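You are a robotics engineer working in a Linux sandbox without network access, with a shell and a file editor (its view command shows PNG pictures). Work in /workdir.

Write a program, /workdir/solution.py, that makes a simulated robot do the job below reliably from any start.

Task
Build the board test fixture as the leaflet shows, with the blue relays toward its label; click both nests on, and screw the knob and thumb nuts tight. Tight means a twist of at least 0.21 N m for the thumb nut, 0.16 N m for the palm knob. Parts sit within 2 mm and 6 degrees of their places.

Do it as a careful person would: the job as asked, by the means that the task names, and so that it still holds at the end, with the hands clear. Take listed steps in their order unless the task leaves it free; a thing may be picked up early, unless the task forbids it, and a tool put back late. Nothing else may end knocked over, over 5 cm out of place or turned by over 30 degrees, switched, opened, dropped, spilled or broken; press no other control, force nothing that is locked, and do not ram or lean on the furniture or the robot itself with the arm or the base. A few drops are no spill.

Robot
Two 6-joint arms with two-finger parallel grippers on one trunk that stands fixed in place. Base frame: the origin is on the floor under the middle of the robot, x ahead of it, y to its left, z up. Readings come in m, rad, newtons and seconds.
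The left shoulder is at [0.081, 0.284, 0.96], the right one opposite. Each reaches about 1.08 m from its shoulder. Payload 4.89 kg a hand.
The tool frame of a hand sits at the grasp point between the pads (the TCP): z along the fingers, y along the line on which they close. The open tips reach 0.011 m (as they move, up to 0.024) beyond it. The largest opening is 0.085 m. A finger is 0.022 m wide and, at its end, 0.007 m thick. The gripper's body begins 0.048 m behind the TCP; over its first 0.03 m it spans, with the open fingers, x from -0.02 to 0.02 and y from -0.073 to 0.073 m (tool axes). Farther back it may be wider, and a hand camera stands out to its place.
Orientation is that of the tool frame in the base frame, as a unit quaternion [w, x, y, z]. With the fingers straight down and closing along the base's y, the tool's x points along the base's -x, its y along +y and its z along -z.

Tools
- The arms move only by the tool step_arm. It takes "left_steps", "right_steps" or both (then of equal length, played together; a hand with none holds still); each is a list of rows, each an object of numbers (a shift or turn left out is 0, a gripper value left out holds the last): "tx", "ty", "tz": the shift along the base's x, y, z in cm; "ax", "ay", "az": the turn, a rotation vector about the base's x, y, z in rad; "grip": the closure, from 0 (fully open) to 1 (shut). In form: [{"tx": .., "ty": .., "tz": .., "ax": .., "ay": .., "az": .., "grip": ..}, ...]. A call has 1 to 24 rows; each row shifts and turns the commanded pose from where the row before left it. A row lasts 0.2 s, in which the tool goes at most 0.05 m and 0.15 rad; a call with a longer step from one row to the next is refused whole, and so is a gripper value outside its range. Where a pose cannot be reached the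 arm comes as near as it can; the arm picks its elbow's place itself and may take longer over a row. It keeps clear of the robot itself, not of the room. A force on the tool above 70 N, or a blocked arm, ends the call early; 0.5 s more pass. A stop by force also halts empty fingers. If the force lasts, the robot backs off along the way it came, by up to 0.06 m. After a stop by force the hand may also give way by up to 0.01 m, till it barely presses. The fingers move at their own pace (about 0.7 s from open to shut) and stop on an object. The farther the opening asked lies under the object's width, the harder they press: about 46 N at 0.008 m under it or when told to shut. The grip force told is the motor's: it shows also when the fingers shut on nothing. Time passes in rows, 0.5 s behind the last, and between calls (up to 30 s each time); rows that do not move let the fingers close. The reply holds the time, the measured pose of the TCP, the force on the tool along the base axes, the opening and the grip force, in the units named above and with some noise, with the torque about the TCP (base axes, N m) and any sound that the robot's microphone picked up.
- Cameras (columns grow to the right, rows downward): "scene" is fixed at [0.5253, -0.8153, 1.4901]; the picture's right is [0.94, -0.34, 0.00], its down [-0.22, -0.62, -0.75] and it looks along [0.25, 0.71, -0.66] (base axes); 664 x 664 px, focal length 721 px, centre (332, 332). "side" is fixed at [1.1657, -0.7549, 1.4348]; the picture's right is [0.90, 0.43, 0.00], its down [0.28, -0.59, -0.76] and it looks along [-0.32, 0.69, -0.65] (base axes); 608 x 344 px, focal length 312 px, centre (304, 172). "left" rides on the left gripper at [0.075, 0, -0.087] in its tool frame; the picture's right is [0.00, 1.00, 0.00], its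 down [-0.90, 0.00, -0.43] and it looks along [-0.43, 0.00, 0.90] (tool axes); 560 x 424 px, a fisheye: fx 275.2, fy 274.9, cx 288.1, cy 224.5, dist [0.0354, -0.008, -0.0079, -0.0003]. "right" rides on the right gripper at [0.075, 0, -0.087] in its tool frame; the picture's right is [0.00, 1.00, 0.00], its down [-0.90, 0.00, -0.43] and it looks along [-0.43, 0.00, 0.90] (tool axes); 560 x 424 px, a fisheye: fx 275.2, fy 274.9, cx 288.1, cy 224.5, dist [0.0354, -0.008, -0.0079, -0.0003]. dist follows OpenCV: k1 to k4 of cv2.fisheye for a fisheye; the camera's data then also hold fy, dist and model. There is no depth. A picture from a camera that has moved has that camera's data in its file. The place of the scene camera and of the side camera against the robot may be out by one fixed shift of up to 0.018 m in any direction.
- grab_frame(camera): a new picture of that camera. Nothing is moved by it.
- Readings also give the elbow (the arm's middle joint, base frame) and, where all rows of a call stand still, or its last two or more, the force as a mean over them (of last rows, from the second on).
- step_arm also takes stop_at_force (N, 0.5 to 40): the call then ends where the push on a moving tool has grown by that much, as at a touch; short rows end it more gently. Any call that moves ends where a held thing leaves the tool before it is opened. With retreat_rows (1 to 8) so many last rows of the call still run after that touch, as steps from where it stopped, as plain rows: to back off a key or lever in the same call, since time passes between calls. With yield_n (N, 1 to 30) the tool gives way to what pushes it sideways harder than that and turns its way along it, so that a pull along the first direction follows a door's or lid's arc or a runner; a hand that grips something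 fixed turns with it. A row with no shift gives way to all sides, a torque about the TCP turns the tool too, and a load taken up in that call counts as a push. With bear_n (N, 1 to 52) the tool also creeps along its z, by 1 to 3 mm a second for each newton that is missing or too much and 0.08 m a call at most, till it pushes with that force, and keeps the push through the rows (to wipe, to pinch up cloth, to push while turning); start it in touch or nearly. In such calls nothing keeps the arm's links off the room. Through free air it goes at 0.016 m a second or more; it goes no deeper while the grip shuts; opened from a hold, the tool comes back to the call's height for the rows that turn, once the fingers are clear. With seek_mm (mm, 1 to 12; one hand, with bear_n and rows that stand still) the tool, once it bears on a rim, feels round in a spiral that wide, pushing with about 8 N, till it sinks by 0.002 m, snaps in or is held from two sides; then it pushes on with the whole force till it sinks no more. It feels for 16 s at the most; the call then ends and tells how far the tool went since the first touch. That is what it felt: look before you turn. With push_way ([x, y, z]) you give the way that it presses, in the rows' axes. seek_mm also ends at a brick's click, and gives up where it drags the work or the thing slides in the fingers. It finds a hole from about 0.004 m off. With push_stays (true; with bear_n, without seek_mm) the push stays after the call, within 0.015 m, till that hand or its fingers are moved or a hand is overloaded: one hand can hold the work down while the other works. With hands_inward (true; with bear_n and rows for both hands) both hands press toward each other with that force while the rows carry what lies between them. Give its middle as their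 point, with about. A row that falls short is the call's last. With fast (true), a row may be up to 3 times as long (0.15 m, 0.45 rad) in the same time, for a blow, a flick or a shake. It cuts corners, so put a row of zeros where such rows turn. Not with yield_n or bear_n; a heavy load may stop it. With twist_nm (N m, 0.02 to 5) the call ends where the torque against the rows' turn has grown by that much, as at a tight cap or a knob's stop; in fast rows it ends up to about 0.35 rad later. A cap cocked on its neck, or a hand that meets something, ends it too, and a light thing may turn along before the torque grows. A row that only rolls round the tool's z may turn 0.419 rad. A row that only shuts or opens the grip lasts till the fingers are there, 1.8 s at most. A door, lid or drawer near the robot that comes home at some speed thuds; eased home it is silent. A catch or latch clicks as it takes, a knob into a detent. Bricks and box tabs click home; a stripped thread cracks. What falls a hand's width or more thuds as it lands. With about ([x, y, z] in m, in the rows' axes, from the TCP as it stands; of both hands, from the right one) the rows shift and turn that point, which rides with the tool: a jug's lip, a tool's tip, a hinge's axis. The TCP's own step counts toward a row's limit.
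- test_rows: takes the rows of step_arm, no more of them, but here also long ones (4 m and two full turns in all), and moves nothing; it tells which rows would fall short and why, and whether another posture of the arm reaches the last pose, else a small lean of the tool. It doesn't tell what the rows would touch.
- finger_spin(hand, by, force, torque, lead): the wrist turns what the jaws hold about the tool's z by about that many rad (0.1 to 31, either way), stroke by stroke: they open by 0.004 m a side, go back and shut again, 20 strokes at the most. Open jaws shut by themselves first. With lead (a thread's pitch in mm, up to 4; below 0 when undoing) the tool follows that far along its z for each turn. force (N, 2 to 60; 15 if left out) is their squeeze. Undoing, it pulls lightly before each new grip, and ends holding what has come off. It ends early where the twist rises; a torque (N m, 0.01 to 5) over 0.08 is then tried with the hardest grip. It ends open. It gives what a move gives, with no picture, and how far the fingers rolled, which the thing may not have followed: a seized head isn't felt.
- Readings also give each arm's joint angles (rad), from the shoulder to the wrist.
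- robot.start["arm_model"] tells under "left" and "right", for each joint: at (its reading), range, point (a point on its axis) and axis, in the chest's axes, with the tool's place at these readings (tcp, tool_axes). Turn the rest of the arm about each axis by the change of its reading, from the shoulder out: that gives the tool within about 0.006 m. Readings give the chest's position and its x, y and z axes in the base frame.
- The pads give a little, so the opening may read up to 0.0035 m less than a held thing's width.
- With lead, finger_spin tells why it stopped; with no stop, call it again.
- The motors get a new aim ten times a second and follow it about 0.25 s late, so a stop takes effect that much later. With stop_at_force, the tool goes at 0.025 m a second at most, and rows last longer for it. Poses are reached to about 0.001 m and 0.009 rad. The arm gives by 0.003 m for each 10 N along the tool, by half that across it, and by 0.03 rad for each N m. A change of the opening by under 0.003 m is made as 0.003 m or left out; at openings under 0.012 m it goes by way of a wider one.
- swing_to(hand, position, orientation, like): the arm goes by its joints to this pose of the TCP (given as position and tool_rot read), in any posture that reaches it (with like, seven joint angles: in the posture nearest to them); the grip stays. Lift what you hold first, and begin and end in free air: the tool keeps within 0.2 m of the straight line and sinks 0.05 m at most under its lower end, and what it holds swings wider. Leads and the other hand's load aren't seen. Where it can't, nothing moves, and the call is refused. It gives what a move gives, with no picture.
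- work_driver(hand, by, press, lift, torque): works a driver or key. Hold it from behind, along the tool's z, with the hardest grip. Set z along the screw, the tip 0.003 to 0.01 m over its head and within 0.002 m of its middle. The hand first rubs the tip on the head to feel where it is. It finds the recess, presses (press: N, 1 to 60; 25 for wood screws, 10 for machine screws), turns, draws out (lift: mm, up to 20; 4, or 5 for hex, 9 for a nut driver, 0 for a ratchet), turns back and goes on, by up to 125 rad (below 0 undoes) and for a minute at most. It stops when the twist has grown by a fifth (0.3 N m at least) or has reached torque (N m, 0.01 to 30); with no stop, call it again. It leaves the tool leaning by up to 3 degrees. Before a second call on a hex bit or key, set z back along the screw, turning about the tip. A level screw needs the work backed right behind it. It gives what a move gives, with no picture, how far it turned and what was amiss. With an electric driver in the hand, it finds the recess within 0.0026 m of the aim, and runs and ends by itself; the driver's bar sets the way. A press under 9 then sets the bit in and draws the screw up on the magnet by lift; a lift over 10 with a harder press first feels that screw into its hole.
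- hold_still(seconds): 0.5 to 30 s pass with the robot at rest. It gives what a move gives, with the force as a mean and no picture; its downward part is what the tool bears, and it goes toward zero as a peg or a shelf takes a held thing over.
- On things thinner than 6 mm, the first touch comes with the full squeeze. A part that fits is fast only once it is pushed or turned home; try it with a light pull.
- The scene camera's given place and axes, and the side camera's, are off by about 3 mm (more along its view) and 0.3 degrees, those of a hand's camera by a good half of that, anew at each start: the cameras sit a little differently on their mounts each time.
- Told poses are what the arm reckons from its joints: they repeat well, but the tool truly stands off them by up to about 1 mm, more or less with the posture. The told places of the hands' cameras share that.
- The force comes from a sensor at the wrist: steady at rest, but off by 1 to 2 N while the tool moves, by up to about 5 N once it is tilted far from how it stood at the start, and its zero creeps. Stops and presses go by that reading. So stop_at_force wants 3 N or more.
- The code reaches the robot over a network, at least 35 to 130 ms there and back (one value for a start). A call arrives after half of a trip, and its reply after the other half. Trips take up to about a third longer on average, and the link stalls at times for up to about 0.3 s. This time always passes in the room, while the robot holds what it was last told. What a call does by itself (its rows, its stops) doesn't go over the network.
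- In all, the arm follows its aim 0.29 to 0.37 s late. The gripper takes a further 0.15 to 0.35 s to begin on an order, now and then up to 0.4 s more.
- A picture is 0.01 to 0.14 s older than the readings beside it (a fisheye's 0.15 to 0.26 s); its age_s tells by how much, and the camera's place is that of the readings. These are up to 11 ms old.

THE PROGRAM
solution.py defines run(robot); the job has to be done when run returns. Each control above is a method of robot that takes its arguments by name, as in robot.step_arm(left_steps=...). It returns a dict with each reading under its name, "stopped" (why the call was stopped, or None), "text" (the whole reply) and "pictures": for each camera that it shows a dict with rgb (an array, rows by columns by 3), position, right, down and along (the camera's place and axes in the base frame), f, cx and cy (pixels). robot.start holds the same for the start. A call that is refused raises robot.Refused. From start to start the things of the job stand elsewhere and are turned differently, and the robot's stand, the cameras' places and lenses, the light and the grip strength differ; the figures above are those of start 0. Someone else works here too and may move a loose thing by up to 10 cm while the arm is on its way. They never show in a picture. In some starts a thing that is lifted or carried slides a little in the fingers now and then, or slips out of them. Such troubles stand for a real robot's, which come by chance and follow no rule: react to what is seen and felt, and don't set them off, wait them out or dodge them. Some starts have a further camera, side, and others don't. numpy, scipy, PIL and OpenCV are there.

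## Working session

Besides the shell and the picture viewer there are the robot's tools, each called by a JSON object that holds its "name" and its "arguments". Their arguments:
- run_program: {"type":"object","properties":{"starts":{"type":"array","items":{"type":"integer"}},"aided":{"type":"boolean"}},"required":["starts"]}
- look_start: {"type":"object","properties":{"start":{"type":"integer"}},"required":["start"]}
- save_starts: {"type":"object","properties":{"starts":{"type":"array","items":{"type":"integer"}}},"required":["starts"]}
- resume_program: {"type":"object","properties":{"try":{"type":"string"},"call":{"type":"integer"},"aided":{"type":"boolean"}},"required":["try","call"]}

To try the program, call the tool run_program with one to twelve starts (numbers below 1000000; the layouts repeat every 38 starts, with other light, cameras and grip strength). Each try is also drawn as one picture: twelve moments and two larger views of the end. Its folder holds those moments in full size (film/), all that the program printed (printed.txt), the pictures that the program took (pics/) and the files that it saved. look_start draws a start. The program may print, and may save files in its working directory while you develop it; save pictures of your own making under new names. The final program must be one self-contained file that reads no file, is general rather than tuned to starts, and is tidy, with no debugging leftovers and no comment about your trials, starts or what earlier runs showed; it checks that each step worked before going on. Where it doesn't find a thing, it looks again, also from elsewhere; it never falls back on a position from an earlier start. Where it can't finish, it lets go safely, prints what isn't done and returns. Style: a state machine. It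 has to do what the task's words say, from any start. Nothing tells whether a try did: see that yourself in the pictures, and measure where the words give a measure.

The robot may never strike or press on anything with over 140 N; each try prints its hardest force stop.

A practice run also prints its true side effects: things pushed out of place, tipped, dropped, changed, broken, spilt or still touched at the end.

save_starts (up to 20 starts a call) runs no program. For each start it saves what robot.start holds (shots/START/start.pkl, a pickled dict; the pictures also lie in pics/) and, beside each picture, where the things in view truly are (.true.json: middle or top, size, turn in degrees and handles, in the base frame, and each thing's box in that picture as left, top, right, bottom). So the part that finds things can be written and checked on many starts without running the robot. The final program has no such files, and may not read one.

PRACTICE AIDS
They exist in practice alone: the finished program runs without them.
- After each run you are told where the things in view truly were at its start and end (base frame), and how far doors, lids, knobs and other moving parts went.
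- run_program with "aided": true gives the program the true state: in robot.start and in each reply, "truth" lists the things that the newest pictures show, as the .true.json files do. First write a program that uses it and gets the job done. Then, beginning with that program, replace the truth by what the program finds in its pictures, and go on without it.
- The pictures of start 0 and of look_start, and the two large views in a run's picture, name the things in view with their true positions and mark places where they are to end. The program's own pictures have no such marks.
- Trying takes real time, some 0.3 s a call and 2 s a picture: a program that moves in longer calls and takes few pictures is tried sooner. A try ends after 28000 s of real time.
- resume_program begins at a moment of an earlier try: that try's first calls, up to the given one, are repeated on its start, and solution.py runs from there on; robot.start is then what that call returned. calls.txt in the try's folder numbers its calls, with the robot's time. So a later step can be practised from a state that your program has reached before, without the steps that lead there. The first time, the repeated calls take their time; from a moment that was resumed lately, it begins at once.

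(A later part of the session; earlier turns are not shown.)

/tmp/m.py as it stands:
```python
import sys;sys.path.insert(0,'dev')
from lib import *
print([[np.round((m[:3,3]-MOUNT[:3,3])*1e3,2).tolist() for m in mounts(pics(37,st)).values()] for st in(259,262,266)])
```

{"name": "run_program", "arguments": {"starts": [271,272,273,274,275,276,277,278,279,280,281,282]}}

```text
start 271: the program ran to its end; ended at 1451 s after 775 calls; force stops 0; side effects: none; picture: runs/039_start271/film.png
truly, at the start (base frame, m): fixture base middle [0.721, -0.079, 0.791], turned -168.0 degrees; relay board middle [0.627, -0.25, 0.752], turned 90.0 degrees; brass pillar middle [0.892, 0.295, 0.76], turned 45.0 degrees; brass pillar middle [0.948, 0.101, 0.76], turned 100.0 degrees; brass pillar middle [0.952, -0.055, 0.76], turned -109.0 degrees; brass pillar middle [0.677, 0.315, 0.771], turned -48.0 degrees; probe plate middle [0.829, -0.299, 0.764], turned -77.0 degrees; press plate middle [0.742, -0.319, 0.769], turned -77.0 degrees; probe block middle [0.703, 0.172, 0.749], turned -97.0 degrees; spring sleeve middle [0.925, 0.027, 0.755], turned -159.0 degrees; presser pin middle [0.731, 0.098, 0.756], turned 74.0 degrees; probe block middle [0.79, 0.058, 0.749], turned 174.0 degrees; spring sleeve middle [0.64, 0.175, 0.755], turned -160.0 degrees; presser pin middle [0.691, 0.052, 0.756], turned 7.0 degrees; board nest middle [0.702, 0.307, 0.745], turned -104.0 degrees; thumb nut middle [0.623, -0.479, 0.747], turned -32.0 degrees
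truly, at the end (base frame, m): fixture base middle [0.721, -0.079, 0.791], turned -168.0 degrees; relay board middle [0.721, -0.08, 0.768], turned -168.0 degrees; brass pillar middle [0.674, -0.109, 0.77], turned 28.0 degrees; brass pillar middle [0.666, -0.072, 0.77], turned -10.0 degrees; brass pillar middle [0.768, -0.05, 0.77], turned 143.0 degrees; brass pillar middle [0.776, -0.087, 0.77], turned -4.0 degrees; probe plate middle [0.721, -0.08, 0.787], turned 12.0 degrees; press plate middle [0.721, -0.079, 0.83], turned 12.0 degrees; probe block middle [0.696, -0.085, 0.79], turned -167.0 degrees; spring sleeve middle [0.793, -0.063, 0.805], turned -146.0 degrees; presser pin middle [0.746, -0.073, 0.822], turned 76.0 degrees; probe block middle [0.747, -0.074, 0.79], turned -168.0 degrees; spring sleeve middle [0.648, -0.095, 0.806], turned -168.0 degrees; presser pin middle [0.696, -0.085, 0.823], turned 16.0 degrees; board nest middle [0.747, -0.074, 0.796], turned -168.0 degrees; thumb nut middle [0.793, -0.063, 0.836], turned -171.0 degrees
carry: the probe block slipped out
The fixture is built.

start 272: the program ran to its end; ended at 1371 s after 743 calls; force stops 0; side effects: none; picture: runs/039_start272/film.png
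truly, at the start (base frame, m): fixture base middle [0.81, -0.101, 0.791], turned -89.0 degrees; relay board middle [0.504, -0.216, 0.748], turned 162.0 degrees; brass pillar middle [0.588, 0.36, 0.76], turned 140.0 degrees; brass pillar middle [0.807, 0.243, 0.76], turned -167.0 degrees; brass pillar middle [0.822, 0.288, 0.76], turned 70.0 degrees; brass pillar middle [0.581, 0.071, 0.76], turned 174.0 degrees; probe plate middle [0.719, -0.355, 0.764], turned -99.0 degrees; press plate middle [0.63, -0.341, 0.769], turned -99.0 degrees; probe block middle [0.629, 0.425, 0.749], turned -47.0 degrees; spring sleeve middle [0.787, 0.081, 0.755], turned 106.0 degrees; presser pin middle [0.611, 0.104, 0.756], turned 29.0 degrees; probe block middle [0.553, 0.407, 0.749], turned 62.0 degrees; spring sleeve middle [0.637, -0.101, 0.755], turned 13.0 degrees; presser pin middle [0.598, -0.143, 0.756], turned 146.0 degrees; board nest middle [0.569, 0.274, 0.745], turned 86.0 degrees; thumb nut middle [0.519, -0.03, 0.747], turned 170.0 degrees
truly, at the end (base frame, m): fixture base middle [0.809, -0.101, 0.791], turned -89.0 degrees; relay board middle [0.809, -0.101, 0.768], turned -88.0 degrees; brass pillar middle [0.83, -0.153, 0.77], turned -116.0 degrees; brass pillar middle [0.792, -0.154, 0.77], turned 152.0 degrees; brass pillar middle [0.827, -0.049, 0.77], turned -43.0 degrees; brass pillar middle [0.789, -0.05, 0.77], turned 166.0 degrees; probe plate middle [0.81, -0.101, 0.787], turned -89.0 degrees; press plate middle [0.81, -0.101, 0.83], turned -88.0 degrees; probe block middle [0.811, -0.127, 0.79], turned 92.0 degrees; spring sleeve middle [0.807, -0.027, 0.806], turned 90.0 degrees; presser pin middle [0.809, -0.075, 0.823], turned 52.0 degrees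; probe block middle [0.809, -0.075, 0.79], turned -88.0 degrees; spring sleeve middle [0.811, -0.175, 0.806], turned -4.0 degrees; presser pin middle [0.81, -0.127, 0.823], turned -167.0 degrees; board nest middle [0.809, -0.075, 0.796], turned -88.0 degrees; thumb nut middle [0.808, -0.027, 0.836], turned 107.0 degrees
The fixture is built.

start 273: the program ran to its end; ended at 1437 s after 754 calls; force stops 0; side effects: none; picture: runs/039_start273/film.png
truly, at the start (base frame, m): fixture base middle [0.837, -0.09, 0.791], turned 105.0 degrees; relay board middle [0.65, -0.136, 0.759], turned 121.0 degrees; brass pillar middle [0.908, 0.274, 0.76], turned 134.0 degrees; brass pillar middle [0.727, 0.135, 0.76], turned 62.0 degrees; brass pillar middle [0.936, 0.091, 0.76], turned 15.0 degrees; brass pillar middle [0.603, 0.064, 0.76], turned -78.0 degrees; probe plate middle [0.856, -0.312, 0.764], turned -88.0 degrees; press plate middle [0.766, -0.315, 0.769], turned -88.0 degrees; probe block middle [0.785, 0.055, 0.749], turned -146.0 degrees; spring sleeve middle [0.655, -0.049, 0.755], turned -70.0 degrees; presser pin middle [0.647, 0.335, 0.756], turned 50.0 degrees; probe block middle [0.711, 0.28, 0.749], turned -84.0 degrees; spring sleeve middle [0.66, 0.04, 0.755], turned -53.0 degrees; presser pin middle [0.774, 0.384, 0.756], turned -130.0 degrees; board nest middle [0.592, 0.24, 0.745], turned 75.0 degrees; thumb nut middle [0.633, -0.118, 0.749], turned -113.0 degrees
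truly, at the end (base frame, m): fixture base middle [0.837, -0.09, 0.791], turned 105.0 degrees; relay board middle [0.837, -0.09, 0.768], turned 105.0 degrees; brass pillar middle [0.869, -0.135, 0.77], turned 1.0 degrees; brass pillar middle [0.805, -0.045, 0.77], turned 96.0 degrees; brass pillar middle [0.842, -0.035, 0.77], turned -1.0 degrees; brass pillar middle [0.832, -0.145, 0.77], turned -151.0 degrees; probe plate middle [0.837, -0.09, 0.787], turned -75.0 degrees; press plate middle [0.837, -0.09, 0.83], turned -75.0 degrees; probe block middle [0.844, -0.115, 0.79], turned 105.0 degrees; spring sleeve middle [0.817, -0.019, 0.806], turned -49.0 degrees; presser pin middle [0.83, -0.065, 0.823], turned -2.0 degrees; probe block middle [0.831, -0.064, 0.79], turned -75.0 degrees; spring sleeve middle [0.856, -0.161, 0.806], turned -76.0 degrees; presser pin middle [0.844, -0.115, 0.823], turned 26.0 degrees; board nest middle [0.83, -0.065, 0.796], turned 105.0 degrees; thumb nut middle [0.856, -0.162, 0.836], turned 96.0 degrees
The fixture is built.

start 274: the program ran to its end; ended at 1377 s after 761 calls; force stops 0; side effects: none; picture: runs/039_start274/film.png
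truly, at the start (base frame, m): fixture base middle [0.643, 0.039, 0.791], turned 33.0 degrees; relay board middle [0.581, -0.11, 0.748], turned 172.0 degrees; brass pillar middle [0.874, 0.086, 0.76], turned 120.0 degrees; brass pillar middle [0.864, 0.304, 0.76], turned -59.0 degrees; brass pillar middle [0.845, 0.08, 0.76], turned -9.0 degrees; brass pillar middle [0.767, 0.455, 0.76], turned 55.0 degrees; probe plate middle [0.842, -0.237, 0.764], turned -62.0 degrees; press plate middle [0.762, -0.279, 0.769], turned -62.0 degrees; probe block middle [0.549, 0.329, 0.749], turned 75.0 degrees; spring sleeve middle [0.63, 0.247, 0.755], turned 135.0 degrees; presser pin middle [0.845, 0.023, 0.756], turned 20.0 degrees; probe block middle [0.792, -0.043, 0.749], turned -15.0 degrees; spring sleeve middle [0.623, 0.396, 0.755], turned -29.0 degrees; presser pin middle [0.888, 0.423, 0.756], turned 94.0 degrees; board nest middle [0.681, 0.495, 0.745], turned 84.0 degrees; thumb nut middle [0.549, -0.238, 0.747], turned 13.0 degrees
truly, at the end (base frame, m): fixture base middle [0.643, 0.039, 0.791], turned 33.0 degrees; relay board middle [0.643, 0.04, 0.768], turned 32.0 degrees; brass pillar middle [0.589, 0.027, 0.77], turned -103.0 degrees; brass pillar middle [0.609, -0.005, 0.77], turned 92.0 degrees; probe plate middle [0.643, 0.039, 0.787], turned 33.0 degrees; press plate middle [0.643, 0.04, 0.83], turned 33.0 degrees; probe block middle [0.621, 0.025, 0.79], turned 33.0 degrees; spring sleeve middle [0.58, 0.0, 0.806], turned 105.0 degrees; presser pin middle [0.621, 0.026, 0.823], turned 27.0 degrees; probe block middle [0.665, 0.053, 0.79], turned 32.0 degrees; spring sleeve middle [0.705, 0.079, 0.806], turned -35.0 degrees; presser pin middle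 [0.664, 0.054, 0.823], turned 101.0 degrees; board nest middle [0.621, 0.025, 0.797], turned -147.0 degrees; thumb nut middle [0.581, -0.001, 0.836], turned -136.0 degrees; board nest middle [0.665, 0.053, 0.797], turned 32.0 degrees; thumb nut middle [0.705, 0.079, 0.836], turned 41.0 degrees
carry: the thumb nut slipped out
The fixture is built.

start 275: the program ran to its end; ended at 1380 s after 744 calls; force stops 0; side effects: none; picture: runs/039_start275/film.png
truly, at the start (base frame, m): fixture base middle [0.68, -0.14, 0.791], turned -178.0 degrees; relay board middle [0.739, -0.53, 0.748], turned 131.0 degrees; brass pillar middle [0.722, -0.006, 0.76], turned -175.0 degrees; brass pillar middle [0.788, 0.353, 0.76], turned -29.0 degrees; brass pillar middle [0.57, 0.375, 0.76], turned 128.0 degrees; brass pillar middle [0.729, 0.178, 0.76], turned -89.0 degrees; probe plate middle [0.878, -0.292, 0.764], turned -83.0 degrees; press plate middle [0.789, -0.302, 0.769], turned -83.0 degrees; probe block middle [0.654, 0.038, 0.749], turned 22.0 degrees; spring sleeve middle [0.643, 0.38, 0.755], turned 74.0 degrees; presser pin middle [0.937, 0.057, 0.756], turned 115.0 degrees; probe block middle [0.924, -0.146, 0.749], turned 168.0 degrees; spring sleeve middle [0.595, -0.052, 0.755], turned -153.0 degrees; presser pin middle [0.943, 0.295, 0.756], turned 62.0 degrees; board nest middle [0.627, 0.244, 0.745], turned -156.0 degrees; thumb nut middle [0.727, -0.428, 0.747], turned -58.0 degrees
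truly, at the end (base frame, m): fixture base middle [0.68, -0.14, 0.791], turned -178.0 degrees; relay board middle [0.68, -0.141, 0.768], turned -178.0 degrees; brass pillar middle [0.627, -0.123, 0.77], turned -149.0 degrees; brass pillar middle [0.629, -0.161, 0.77], turned -81.0 degrees; brass pillar middle [0.733, -0.158, 0.77], turned 152.0 degrees; probe plate middle [0.68, -0.141, 0.787], turned 2.0 degrees; press plate middle [0.68, -0.14, 0.83], turned 2.0 degrees; probe block middle [0.706, -0.14, 0.79], turned 2.0 degrees; spring sleeve middle [0.754, -0.138, 0.806], turned -18.0 degrees; presser pin middle [0.654, -0.141, 0.823], turned -29.0 degrees; probe block middle [0.654, -0.141, 0.79], turned -178.0 degrees; spring sleeve middle [0.606, -0.143, 0.806], turned -177.0 degrees; presser pin middle [0.706, -0.139, 0.823], turned 49.0 degrees; board nest middle [0.654, -0.141, 0.796], turned -178.0 degrees; thumb nut middle [0.754, -0.138, 0.836], turned 155.0 degrees; board nest middle [0.706, -0.14, 0.796], turned 2.0 degrees
The fixture is built.

start 276: the program ran to its end; ended at 1384 s after 751 calls; force stops 0; side effects: none; picture: runs/039_start276/film.png
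truly, at the start (base frame, m): fixture base middle [0.543, -0.002, 0.791], turned 48.0 degrees; relay board middle [0.555, -0.232, 0.762], turned 7.0 degrees; brass pillar middle [0.475, 0.224, 0.76], turned 59.0 degrees; brass pillar middle [0.489, 0.285, 0.76], turned 35.0 degrees; brass pillar middle [0.846, 0.251, 0.76], turned 52.0 degrees; brass pillar middle [0.738, -0.082, 0.76], turned -50.0 degrees; probe plate middle [0.741, -0.285, 0.764], turned -96.0 degrees; press plate middle [0.652, -0.275, 0.769], turned -96.0 degrees; probe block middle [0.705, 0.016, 0.749], turned 56.0 degrees; spring sleeve middle [0.786, 0.364, 0.755], turned -161.0 degrees; presser pin middle [0.675, 0.085, 0.756], turned -1.0 degrees; probe block middle [0.818, 0.068, 0.749], turned -179.0 degrees; spring sleeve middle [0.745, 0.116, 0.755], turned 85.0 degrees; presser pin middle [0.485, 0.186, 0.756], turned -19.0 degrees; board nest middle [0.569, 0.18, 0.745], turned 120.0 degrees; thumb nut middle [0.69, -0.06, 0.747], turned 6.0 degrees
truly, at the end (base frame, m): fixture base middle [0.543, -0.002, 0.791], turned 48.0 degrees; relay board middle [0.543, -0.002, 0.768], turned 48.0 degrees; brass pillar middle [0.564, 0.049, 0.77], turned 61.0 degrees; brass pillar middle [0.494, -0.028, 0.77], turned -45.0 degrees; brass pillar middle [0.592, 0.024, 0.77], turned -28.0 degrees; brass pillar middle [0.522, -0.053, 0.77], turned -42.0 degrees; probe plate middle [0.543, -0.002, 0.787], turned -132.0 degrees; press plate middle [0.543, -0.002, 0.83], turned -132.0 degrees; probe block middle [0.56, 0.017, 0.79], turned 48.0 degrees; spring sleeve middle [0.493, -0.057, 0.806], turned -21.0 degrees; presser pin middle [0.526, -0.021, 0.823], turned -39.0 degrees;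 probe block middle [0.526, -0.022, 0.79], turned -132.0 degrees; spring sleeve middle [0.593, 0.053, 0.806], turned 91.0 degrees; presser pin middle [0.561, 0.017, 0.823], turned -10.0 degrees; board nest middle [0.56, 0.017, 0.796], turned 48.0 degrees; thumb nut middle [0.493, -0.057, 0.836], turned -124.0 degrees
carry: the sleeve slipped out
The fixture is built.

start 277: the program ran to its end; ended at 1396 s after 751 calls; force stops 0; side effects: none; picture: runs/039_start277/film.png
truly, at the start (base frame, m): fixture base middle [0.796, 0.081, 0.791], turned -1.0 degrees; relay board middle [0.676, -0.044, 0.748], turned 104.0 degrees; brass pillar middle [0.62, 0.313, 0.76], turned -102.0 degrees; brass pillar middle [0.868, -0.048, 0.76], turned 144.0 degrees; brass pillar middle [0.869, 0.314, 0.76], turned -43.0 degrees; brass pillar middle [0.774, 0.367, 0.76], turned -94.0 degrees; probe plate middle [0.909, -0.265, 0.764], turned -82.0 degrees; press plate middle [0.82, -0.278, 0.769], turned -82.0 degrees; probe block middle [0.89, 0.426, 0.749], turned -31.0 degrees; spring sleeve middle [0.601, 0.277, 0.755], turned 6.0 degrees; presser pin middle [0.823, 0.415, 0.756], turned 157.0 degrees; probe block middle [0.675, 0.352, 0.749], turned 80.0 degrees; spring sleeve middle [0.617, 0.165, 0.755], turned 175.0 degrees; presser pin middle [0.662, 0.054, 0.756], turned 80.0 degrees; board nest middle [0.928, 0.448, 0.745], turned -111.0 degrees; thumb nut middle [0.637, -0.363, 0.747], turned -70.0 degrees
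truly, at the end (base frame, m): fixture base middle [0.796, 0.081, 0.791], turned -1.0 degrees; relay board middle [0.796, 0.08, 0.768], turned -1.0 degrees; brass pillar middle [0.848, 0.061, 0.77], turned -51.0 degrees; brass pillar middle [0.744, 0.1, 0.77], turned 149.0 degrees; brass pillar middle [0.744, 0.062, 0.77], turned -75.0 degrees; probe plate middle [0.796, 0.081, 0.787], turned -1.0 degrees; press plate middle [0.796, 0.081, 0.83], turned -1.0 degrees; probe block middle [0.771, 0.081, 0.79], turned 179.0 degrees; spring sleeve middle [0.87, 0.08, 0.806], turned -8.0 degrees; presser pin middle [0.77, 0.081, 0.823], turned 142.0 degrees; probe block middle [0.823, 0.08, 0.79], turned 0.0 degrees; spring sleeve middle [0.722, 0.081, 0.806], turned 177.0 degrees; presser pin middle [0.822, 0.081, 0.823], turned 77.0 degrees; board nest middle [0.822, 0.081, 0.796], turned 180.0 degrees; thumb nut middle [0.87, 0.08, 0.836], turned 100.0 degrees; board nest middle [0.77, 0.081, 0.796], turned -1.0 degrees
grasp: the nest has moved
The fixture is built.

start 278: the program ran to its end; ended at 1329 s after 738 calls; force stops 0; side effects: none; picture: runs/039_start278/film.png
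truly, at the start (base frame, m): fixture base middle [0.729, 0.017, 0.791], turned 85.0 degrees; relay board middle [0.565, 0.009, 0.748], turned -9.0 degrees; brass pillar middle [0.811, 0.141, 0.76], turned 162.0 degrees; brass pillar middle [0.823, 0.191, 0.76], turned 19.0 degrees; brass pillar middle [0.534, 0.2, 0.76], turned 169.0 degrees; brass pillar middle [0.834, 0.001, 0.76], turned 45.0 degrees; probe plate middle [0.841, -0.316, 0.764], turned -109.0 degrees; press plate middle [0.756, -0.286, 0.769], turned -109.0 degrees; probe block middle [0.529, 0.251, 0.749], turned 122.0 degrees; spring sleeve middle [0.643, 0.023, 0.755], turned 83.0 degrees; presser pin middle [0.589, 0.467, 0.756], turned -166.0 degrees; probe block middle [0.623, 0.21, 0.749], turned -108.0 degrees; spring sleeve middle [0.558, -0.057, 0.755], turned -33.0 degrees; presser pin middle [0.642, 0.281, 0.756], turned -79.0 degrees; board nest middle [0.56, 0.13, 0.745], turned 39.0 degrees; thumb nut middle [0.549, -0.475, 0.747], turned 128.0 degrees
truly, at the end (base frame, m): fixture base middle [0.729, 0.017, 0.791], turned 85.0 degrees; relay board middle [0.728, 0.016, 0.768], turned 85.0 degrees; brass pillar middle [0.706, -0.033, 0.77], turned 132.0 degrees; probe plate middle [0.729, 0.017, 0.787], turned -95.0 degrees; press plate middle [0.729, 0.016, 0.83], turned -94.0 degrees; probe block middle [0.727, -0.009, 0.79], turned 85.0 degrees; spring sleeve middle [0.735, 0.091, 0.806], turned 90.0 degrees; presser pin middle [0.727, -0.01, 0.823], turned 121.0 degrees; probe block middle [0.731, 0.043, 0.79], turned -94.0 degrees; spring sleeve middle [0.723, -0.057, 0.806], turned -29.0 degrees; board nest middle [0.731, 0.043, 0.796], turned 86.0 degrees; thumb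 nut middle [0.723, -0.057, 0.836], turned 21.0 degrees; board nest middle [0.727, -0.009, 0.796], turned 85.0 degrees; thumb nut middle [0.735, 0.09, 0.836], turned 114.0 degrees; palm knob middle [0.729, 0.016, 0.845], turned 145.0 degrees
The fixture is built.

start 279: the program ran to its end; ended at 1485 s after 808 calls; force stops 0; side effects: none; picture: runs/039_start279/film.png
truly, at the start (base frame, m): fixture base middle [0.641, -0.074, 0.791], turned 179.0 degrees; relay board middle [0.498, -0.511, 0.748], turned -123.0 degrees; brass pillar middle [0.677, 0.021, 0.76], turned 80.0 degrees; brass pillar middle [0.481, 0.008, 0.76], turned 68.0 degrees; brass pillar middle [0.743, 0.109, 0.76], turned 15.0 degrees; brass pillar middle [0.844, -0.104, 0.76], turned -93.0 degrees; probe plate middle [0.752, -0.31, 0.764], turned -90.0 degrees; press plate middle [0.662, -0.31, 0.769], turned -90.0 degrees; probe block middle [0.839, 0.073, 0.749], turned 154.0 degrees; spring sleeve middle [0.537, 0.173, 0.755], turned 145.0 degrees; presser pin middle [0.644, 0.012, 0.756], turned -133.0 degrees; probe block middle [0.624, 0.191, 0.749], turned -95.0 degrees; spring sleeve middle [0.768, 0.004, 0.755], turned -33.0 degrees; presser pin middle [0.508, 0.464, 0.756], turned -46.0 degrees; board nest middle [0.595, 0.329, 0.745], turned 159.0 degrees; thumb nut middle [0.615, -0.172, 0.747], turned 108.0 degrees
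truly, at the end (base frame, m): fixture base middle [0.641, -0.074, 0.791], turned 179.0 degrees; relay board middle [0.641, -0.074, 0.768], turned 179.0 degrees; brass pillar middle [0.693, -0.094, 0.77], turned 102.0 degrees; brass pillar middle [0.693, -0.056, 0.77], turned 48.0 degrees; brass pillar middle [0.589, -0.093, 0.77], turned 60.0 degrees; brass pillar middle [0.589, -0.055, 0.77], turned -72.0 degrees; probe plate middle [0.641, -0.074, 0.787], turned -1.0 degrees; press plate middle [0.641, -0.074, 0.83], turned -1.0 degrees; probe block middle [0.667, -0.075, 0.79], turned 179.0 degrees; spring sleeve middle [0.715, -0.075, 0.806], turned 114.0 degrees; presser pin middle [0.667, -0.074, 0.823], turned -124.0 degrees; probe block middle [0.615, -0.074, 0.79], turned 179.0 degrees; spring sleeve middle [0.567, -0.073, 0.806], turned -42.0 degrees; presser pin middle [0.615, -0.073, 0.823], turned -17.0 degrees; board nest middle [0.615, -0.074, 0.797], turned 179.0 degrees; thumb nut middle [0.567, -0.073, 0.836], turned 135.0 degrees
carry: the probe plate slipped out
The fixture is built.

start 280: the program ran to its end; ended at 1433 s after 749 calls; force stops 0; side effects: none; picture: runs/039_start280/film.png
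truly, at the start (base frame, m): fixture base middle [0.634, -0.099, 0.791], turned -172.0 degrees; relay board middle [0.453, -0.131, 0.748], turned -144.0 degrees; brass pillar middle [0.52, 0.323, 0.76], turned -71.0 degrees; brass pillar middle [0.559, 0.345, 0.76], turned 166.0 degrees; brass pillar middle [0.361, 0.332, 0.76], turned -102.0 degrees; brass pillar middle [0.45, 0.005, 0.749], turned -151.0 degrees; probe plate middle [0.685, -0.273, 0.764], turned -74.0 degrees; press plate middle [0.599, -0.298, 0.769], turned -74.0 degrees; probe block middle [0.714, 0.151, 0.749], turned 12.0 degrees; spring sleeve middle [0.611, 0.064, 0.755], turned -123.0 degrees; presser pin middle [0.662, 0.016, 0.756], turned -122.0 degrees; probe block middle [0.495, 0.28, 0.749], turned -89.0 degrees; spring sleeve middle [0.771, 0.224, 0.755], turned -65.0 degrees; presser pin middle [0.547, 0.002, 0.756], turned -83.0 degrees; board nest middle [0.464, -0.045, 0.745], turned -173.0 degrees; thumb nut middle [0.694, -0.553, 0.747], turned 84.0 degrees
truly, at the end (base frame, m): fixture base middle [0.634, -0.099, 0.791], turned -172.0 degrees; relay board middle [0.634, -0.1, 0.768], turned -172.0 degrees; brass pillar middle [0.683, -0.073, 0.77], turned -104.0 degrees; brass pillar middle [0.585, -0.126, 0.77], turned 120.0 degrees; brass pillar middle [0.688, -0.11, 0.77], turned -83.0 degrees; brass pillar middle [0.58, -0.088, 0.77], turned -37.0 degrees; probe plate middle [0.634, -0.099, 0.787], turned 9.0 degrees; press plate middle [0.634, -0.099, 0.83], turned 8.0 degrees; probe block middle [0.609, -0.103, 0.79], turned 8.0 degrees; spring sleeve middle [0.561, -0.11, 0.806], turned -128.0 degrees; presser pin middle [0.608, -0.103, 0.823], turned -96.0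 degrees; probe block middle [0.66, -0.095, 0.79], turned 8.0 degrees; spring sleeve middle [0.707, -0.088, 0.806], turned -96.0 degrees; presser pin middle [0.66, -0.095, 0.823], turned -140.0 degrees; board nest middle [0.609, -0.103, 0.797], turned -172.0 degrees; thumb nut middle [0.707, -0.088, 0.836], turned -8.0 degrees
The fixture is built.

start 281: the program ran to its end; ended at 1507 s after 769 calls; force stops 0; side effects: none; picture: runs/039_start281/film.png
truly, at the start (base frame, m): fixture base middle [0.737, 0.089, 0.791], turned -174.0 degrees; relay board middle [0.889, 0.003, 0.748], turned 118.0 degrees; brass pillar middle [1.003, 0.178, 0.76], turned -103.0 degrees; brass pillar middle [1.023, -0.013, 0.76], turned 101.0 degrees; brass pillar middle [0.795, 0.463, 0.76], turned -73.0 degrees; brass pillar middle [0.876, 0.433, 0.76], turned -59.0 degrees; probe plate middle [0.949, -0.239, 0.764], turned -82.0 degrees; press plate middle [0.86, -0.252, 0.769], turned -82.0 degrees; probe block middle [0.7, -0.02, 0.749], turned 153.0 degrees; spring sleeve middle [0.767, 0.221, 0.755], turned 39.0 degrees; presser pin middle [1.009, 0.335, 0.756], turned 79.0 degrees; probe block middle [0.81, -0.045, 0.749], turned 33.0 degrees; spring sleeve middle [0.676, 0.492, 0.755], turned -9.0 degrees; presser pin middle [0.979, 0.232, 0.756], turned -117.0 degrees; board nest middle [0.928, 0.123, 0.745], turned 79.0 degrees; thumb nut middle [0.786, -0.382, 0.747], turned -161.0 degrees
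truly, at the end (base frame, m): fixture base middle [0.737, 0.089, 0.791], turned -174.0 degrees; relay board middle [0.737, 0.089, 0.768], turned -174.0 degrees; brass pillar middle [0.683, 0.102, 0.77], turned 128.0 degrees; brass pillar middle [0.687, 0.065, 0.77], turned -145.0 degrees; brass pillar middle [0.791, 0.076, 0.77], turned -23.0 degrees; probe plate middle [0.737, 0.089, 0.787], turned 6.0 degrees; press plate middle [0.737, 0.089, 0.83], turned 6.0 degrees; probe block middle [0.711, 0.087, 0.79], turned -174.0 degrees; spring sleeve middle [0.664, 0.081, 0.806], turned 19.0 degrees; presser pin middle [0.763, 0.092, 0.823], turned -79.0 degrees; probe block middle [0.763, 0.092, 0.79], turned 6.0 degrees; spring sleeve middle [0.811, 0.097, 0.806], turned 55.0 degrees; presser pin middle [0.711, 0.086, 0.823], turned 73.0 degrees; board nest middle [0.763, 0.092, 0.796], turned 6.0 degrees; thumb nut middle [0.663, 0.081, 0.836], turned -113.0 degrees; board nest middle [0.711, 0.087, 0.796], turned 6.0 degrees
grasp: the relay board has moved
The fixture is built.

start 282: the program ran to its end; ended at 1701 s after 867 calls; force stops 0; side effects: none; picture: runs/039_start282/film.png
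truly, at the start (base frame, m): fixture base middle [0.659, -0.088, 0.791], turned 93.0 degrees; relay board middle [0.564, -0.235, 0.748], turned -93.0 degrees; brass pillar middle [0.881, 0.107, 0.76], turned 110.0 degrees; brass pillar middle [0.593, 0.056, 0.76], turned -120.0 degrees; brass pillar middle [0.816, 0.221, 0.771], turned -147.0 degrees; brass pillar middle [0.58, 0.28, 0.76], turned 156.0 degrees; probe plate middle [0.873, -0.364, 0.764], turned -93.0 degrees; press plate middle [0.783, -0.358, 0.769], turned -93.0 degrees; probe block middle [0.787, 0.086, 0.749], turned -112.0 degrees; spring sleeve middle [0.746, -0.064, 0.755], turned -123.0 degrees; presser pin middle [0.629, 0.276, 0.756], turned -13.0 degrees; probe block middle [0.769, 0.0, 0.749], turned -141.0 degrees; spring sleeve middle [0.895, 0.045, 0.755], turned 2.0 degrees; presser pin middle [0.647, 0.083, 0.756], turned 81.0 degrees; board nest middle [0.684, 0.17, 0.745], turned 113.0 degrees; thumb nut middle [0.786, -0.523, 0.747], turned 57.0 degrees
truly, at the end (base frame, m): fixture base middle [0.659, -0.089, 0.791], turned 93.0 degrees; relay board middle [0.659, -0.089, 0.768], turned 93.0 degrees; brass pillar middle [0.642, -0.142, 0.77], turned 77.0 degrees; brass pillar middle [0.638, -0.038, 0.77], turned -110.0 degrees; probe plate middle [0.659, -0.089, 0.787], turned 93.0 degrees; press plate middle [0.658, -0.089, 0.83], turned 93.0 degrees; probe block middle [0.658, -0.063, 0.79], turned -88.0 degrees; spring sleeve middle [0.655, -0.015, 0.806], turned -121.0 degrees; presser pin middle [0.657, -0.063, 0.823], turned -74.0 degrees; probe block middle [0.66, -0.115, 0.79], turned 93.0 degrees; spring sleeve middle [0.662, -0.163, 0.806], turned 0.0 degrees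; presser pin middle [0.66, -0.115, 0.823], turned 53.0 degrees; board nest middle [0.66, -0.115, 0.797], turned 92.0 degrees; thumb nut middle [0.662, -0.162, 0.836], turned 78.0 degrees; board nest middle [0.658, -0.063, 0.797], turned 93.0 degrees; thumb nut middle [0.656, -0.015, 0.836], turned -91.0 degrees
grasp: the relay board has moved
grasp: the pillar slipped out
carry: the press plate slipped out
grasp: the fingers missed the press plate
recover: the right hand was held up
grasp: the fingers missed the press plate
The fixture is built.
```

```bash
cd /workdir && for d in runs/039_*; do mv $d/pics $d/keep; done; cat /tmp/st037.txt; ls runs/039_start282 runs/039_start282/film; df -h /workdir | tail -1; head -5 runs/039_start282/calls.txt
```

```text
157 cases: 27:152 1078 presser pin NONE t0 | 27:161 97 pillar s0.83 e3 t0/0 | 27:161 297 pillar s0.81 e3 t92/90 | 27:161 311 pillar s0.79 e3 t76/90 | 27:161 332 pillar s0.84 e64 t87/0 | 27:161 419 pillar s0.64 e4 t90/90 | 27:161 466 pillar s0.74 e38 t0/3 | 27:161 471 pillar s0.75 e105 t0/3 | 27:161 475 pillar NONE t3 | 27:161 480 pillar NONE t3 | 27:174 218 pillar s0.66 e13 t26/103 | 27:174 266 pillar s0.66 e8 t73/90 | 27:185 266 probe block s0.68 e4 t23/71 | 36:231 297 probe block s0.68 e1 t77/66 | 36:234 938 thumb nut s0.68 e5 t112/90 | 36:238 125 pillar s0.76 e3 t69/90 | 36:239 78 pillar s0.73 e3 t0/90 | 36:239 90 pillar s0.82 e4 t88/90 | 36:241 107 pillar s0.90 e136 t0/0 | 37:264 647 thumb nut s0.66 e5 t0/180 | 37:264 669 thumb nut s0.75 e6 t0/180 | 37:265 908 presser pin s0.70 e2 t89/79 | 37:265 928 presser pin s0.70 e2 t89/79
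runs/039_start282:
calls.txt
film
film.png
keep
printed.txt
solution.py

runs/039_start282/film:
00_0s.png
01_75s.png
02_116s.png
03_185s.png
04_262s.png
05_409s.png
06_570s.png
07_822s.png
08_962s.png
09_1185s.png
10_1389s.png
11_1701s.png
/dev/vda        252G  8.1G   74G  10% /
1 3.0 s step_arm
2 3.0 s grab_frame
3 3.2 s grab_frame
4 6.1 s step_arm
5 6.1 s grab_frame
```

View /workdir/runs/039_start282/film.png

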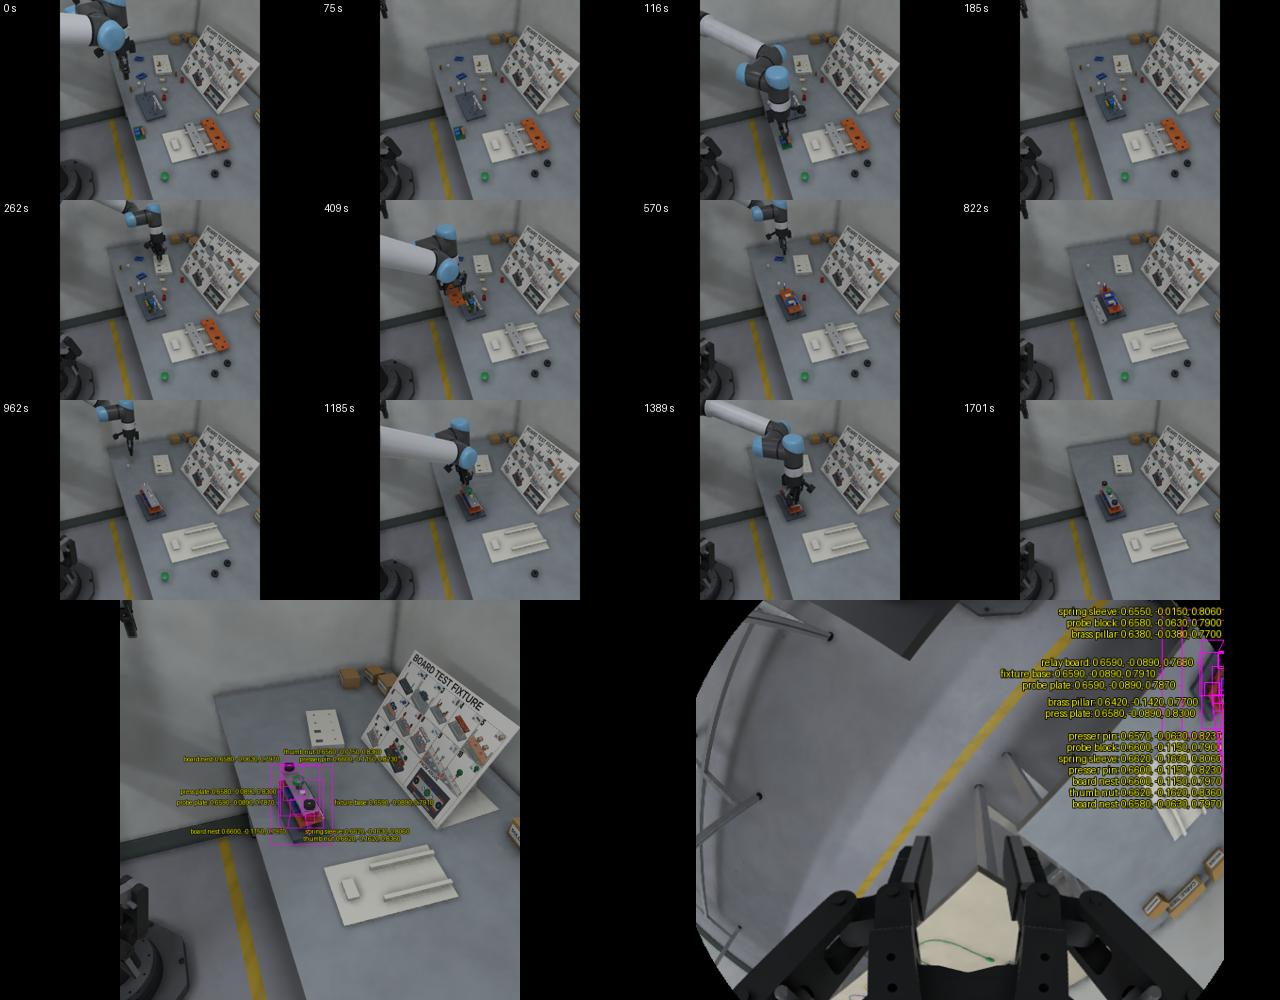

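```bash
cd /workdir && awk '$2>740 && $2<930' runs/039_start282/calls.txt | awk '{printf "%s:%s%s ", $1,$2,($4=="grab_frame"?"P":"")}'; ls runs/039_start282/keep | head; ls runs/039_start282/keep | wc -l; cat dev/m.py; cat runs/039_start282/keep/100_*.json
```

```text
392:740.1 393:740.2P 394:744.5 395:746.4 396:750.4 397:750.5P 398:759.5 399:763.6 400:768.6 401:770.7 402:770.8P 403:773.4 404:776.0 405:778.2 406:779.9 407:781.3 408:782.6 409:790.5 410:794.7 411:794.8P 412:796.5 413:796.6P 414:802.9 415:805.7 416:807.8 417:807.9P 418:810.5 419:812.2 420:814.0 421:815.6 422:817.0 423:822.1 424:823.7 425:828.0 426:828.0P 427:830.6 428:830.7P 429:836.6 430:839.7 431:841.8 432:841.9P 433:844.5 434:846.0 435:848.4 436:849.8 437:849.8P 438:852.0 439:854.8 440:858.0 441:859.8 442:861.1 443:864.0 444:866.0 445:871.1 446:872.7 447:877.2 448:877.3P 449:879.8 450:879.9P 451:884.3 452:887.1 453:889.2 454:889.3P 455:891.9 456:893.4 457:895.8 458:897.4 459:900.1 460:900.2P 461:901.9 462:903.6 463:903.7P 464:905.3 465:908.3 466:909.7 467:911.6 468:911.8P 469:914.5 470:916.1 471:918.1 472:918.2P 473:920.1 474:920.2P 475:923.2 476:925.9 477:927.2 478:927.2P 479:929.9 000_left.json
000_left.png
000_right.json
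000_right.png
000_scene.json
000_scene.png
000_side.json
000_side.png
002_left.json
002_left.png
324
import sys,cv2,numpy as np
# usage: m.py out scale cols [crop x0,y0,x1,y1 or -] files...
out,sc,cols,crop=sys.argv[1],float(sys.argv[2]),int(sys.argv[3]),sys.argv[4]
ims=[]
for f in sys.argv[5:]:
    im=cv2.imread(f)
    if crop!='-':
        x0,y0,x1,y1=map(int,crop.split(','));im=im[y0:y1,x0:x1]
    im=cv2.resize(im,None,fx=sc,fy=sc,interpolation=cv2.INTER_CUBIC if sc>=1 else cv2.INTER_AREA)
    if ims: im=cv2.resize(im,ims[0].shape[1::-1])
    cv2.putText(im,f.split('/')[-1][:-4],(5,15),0,0.5,(0,255,255),1);ims.append(im)
while len(ims)%cols: ims.append(ims[0]*0)
cv2.imwrite(out,np.vstack([np.hstack(ims[i:i+cols]) for i in range(0,len(ims),cols)]))cat: 'runs/039_start282/keep/100_*.json': No such file or directory
```

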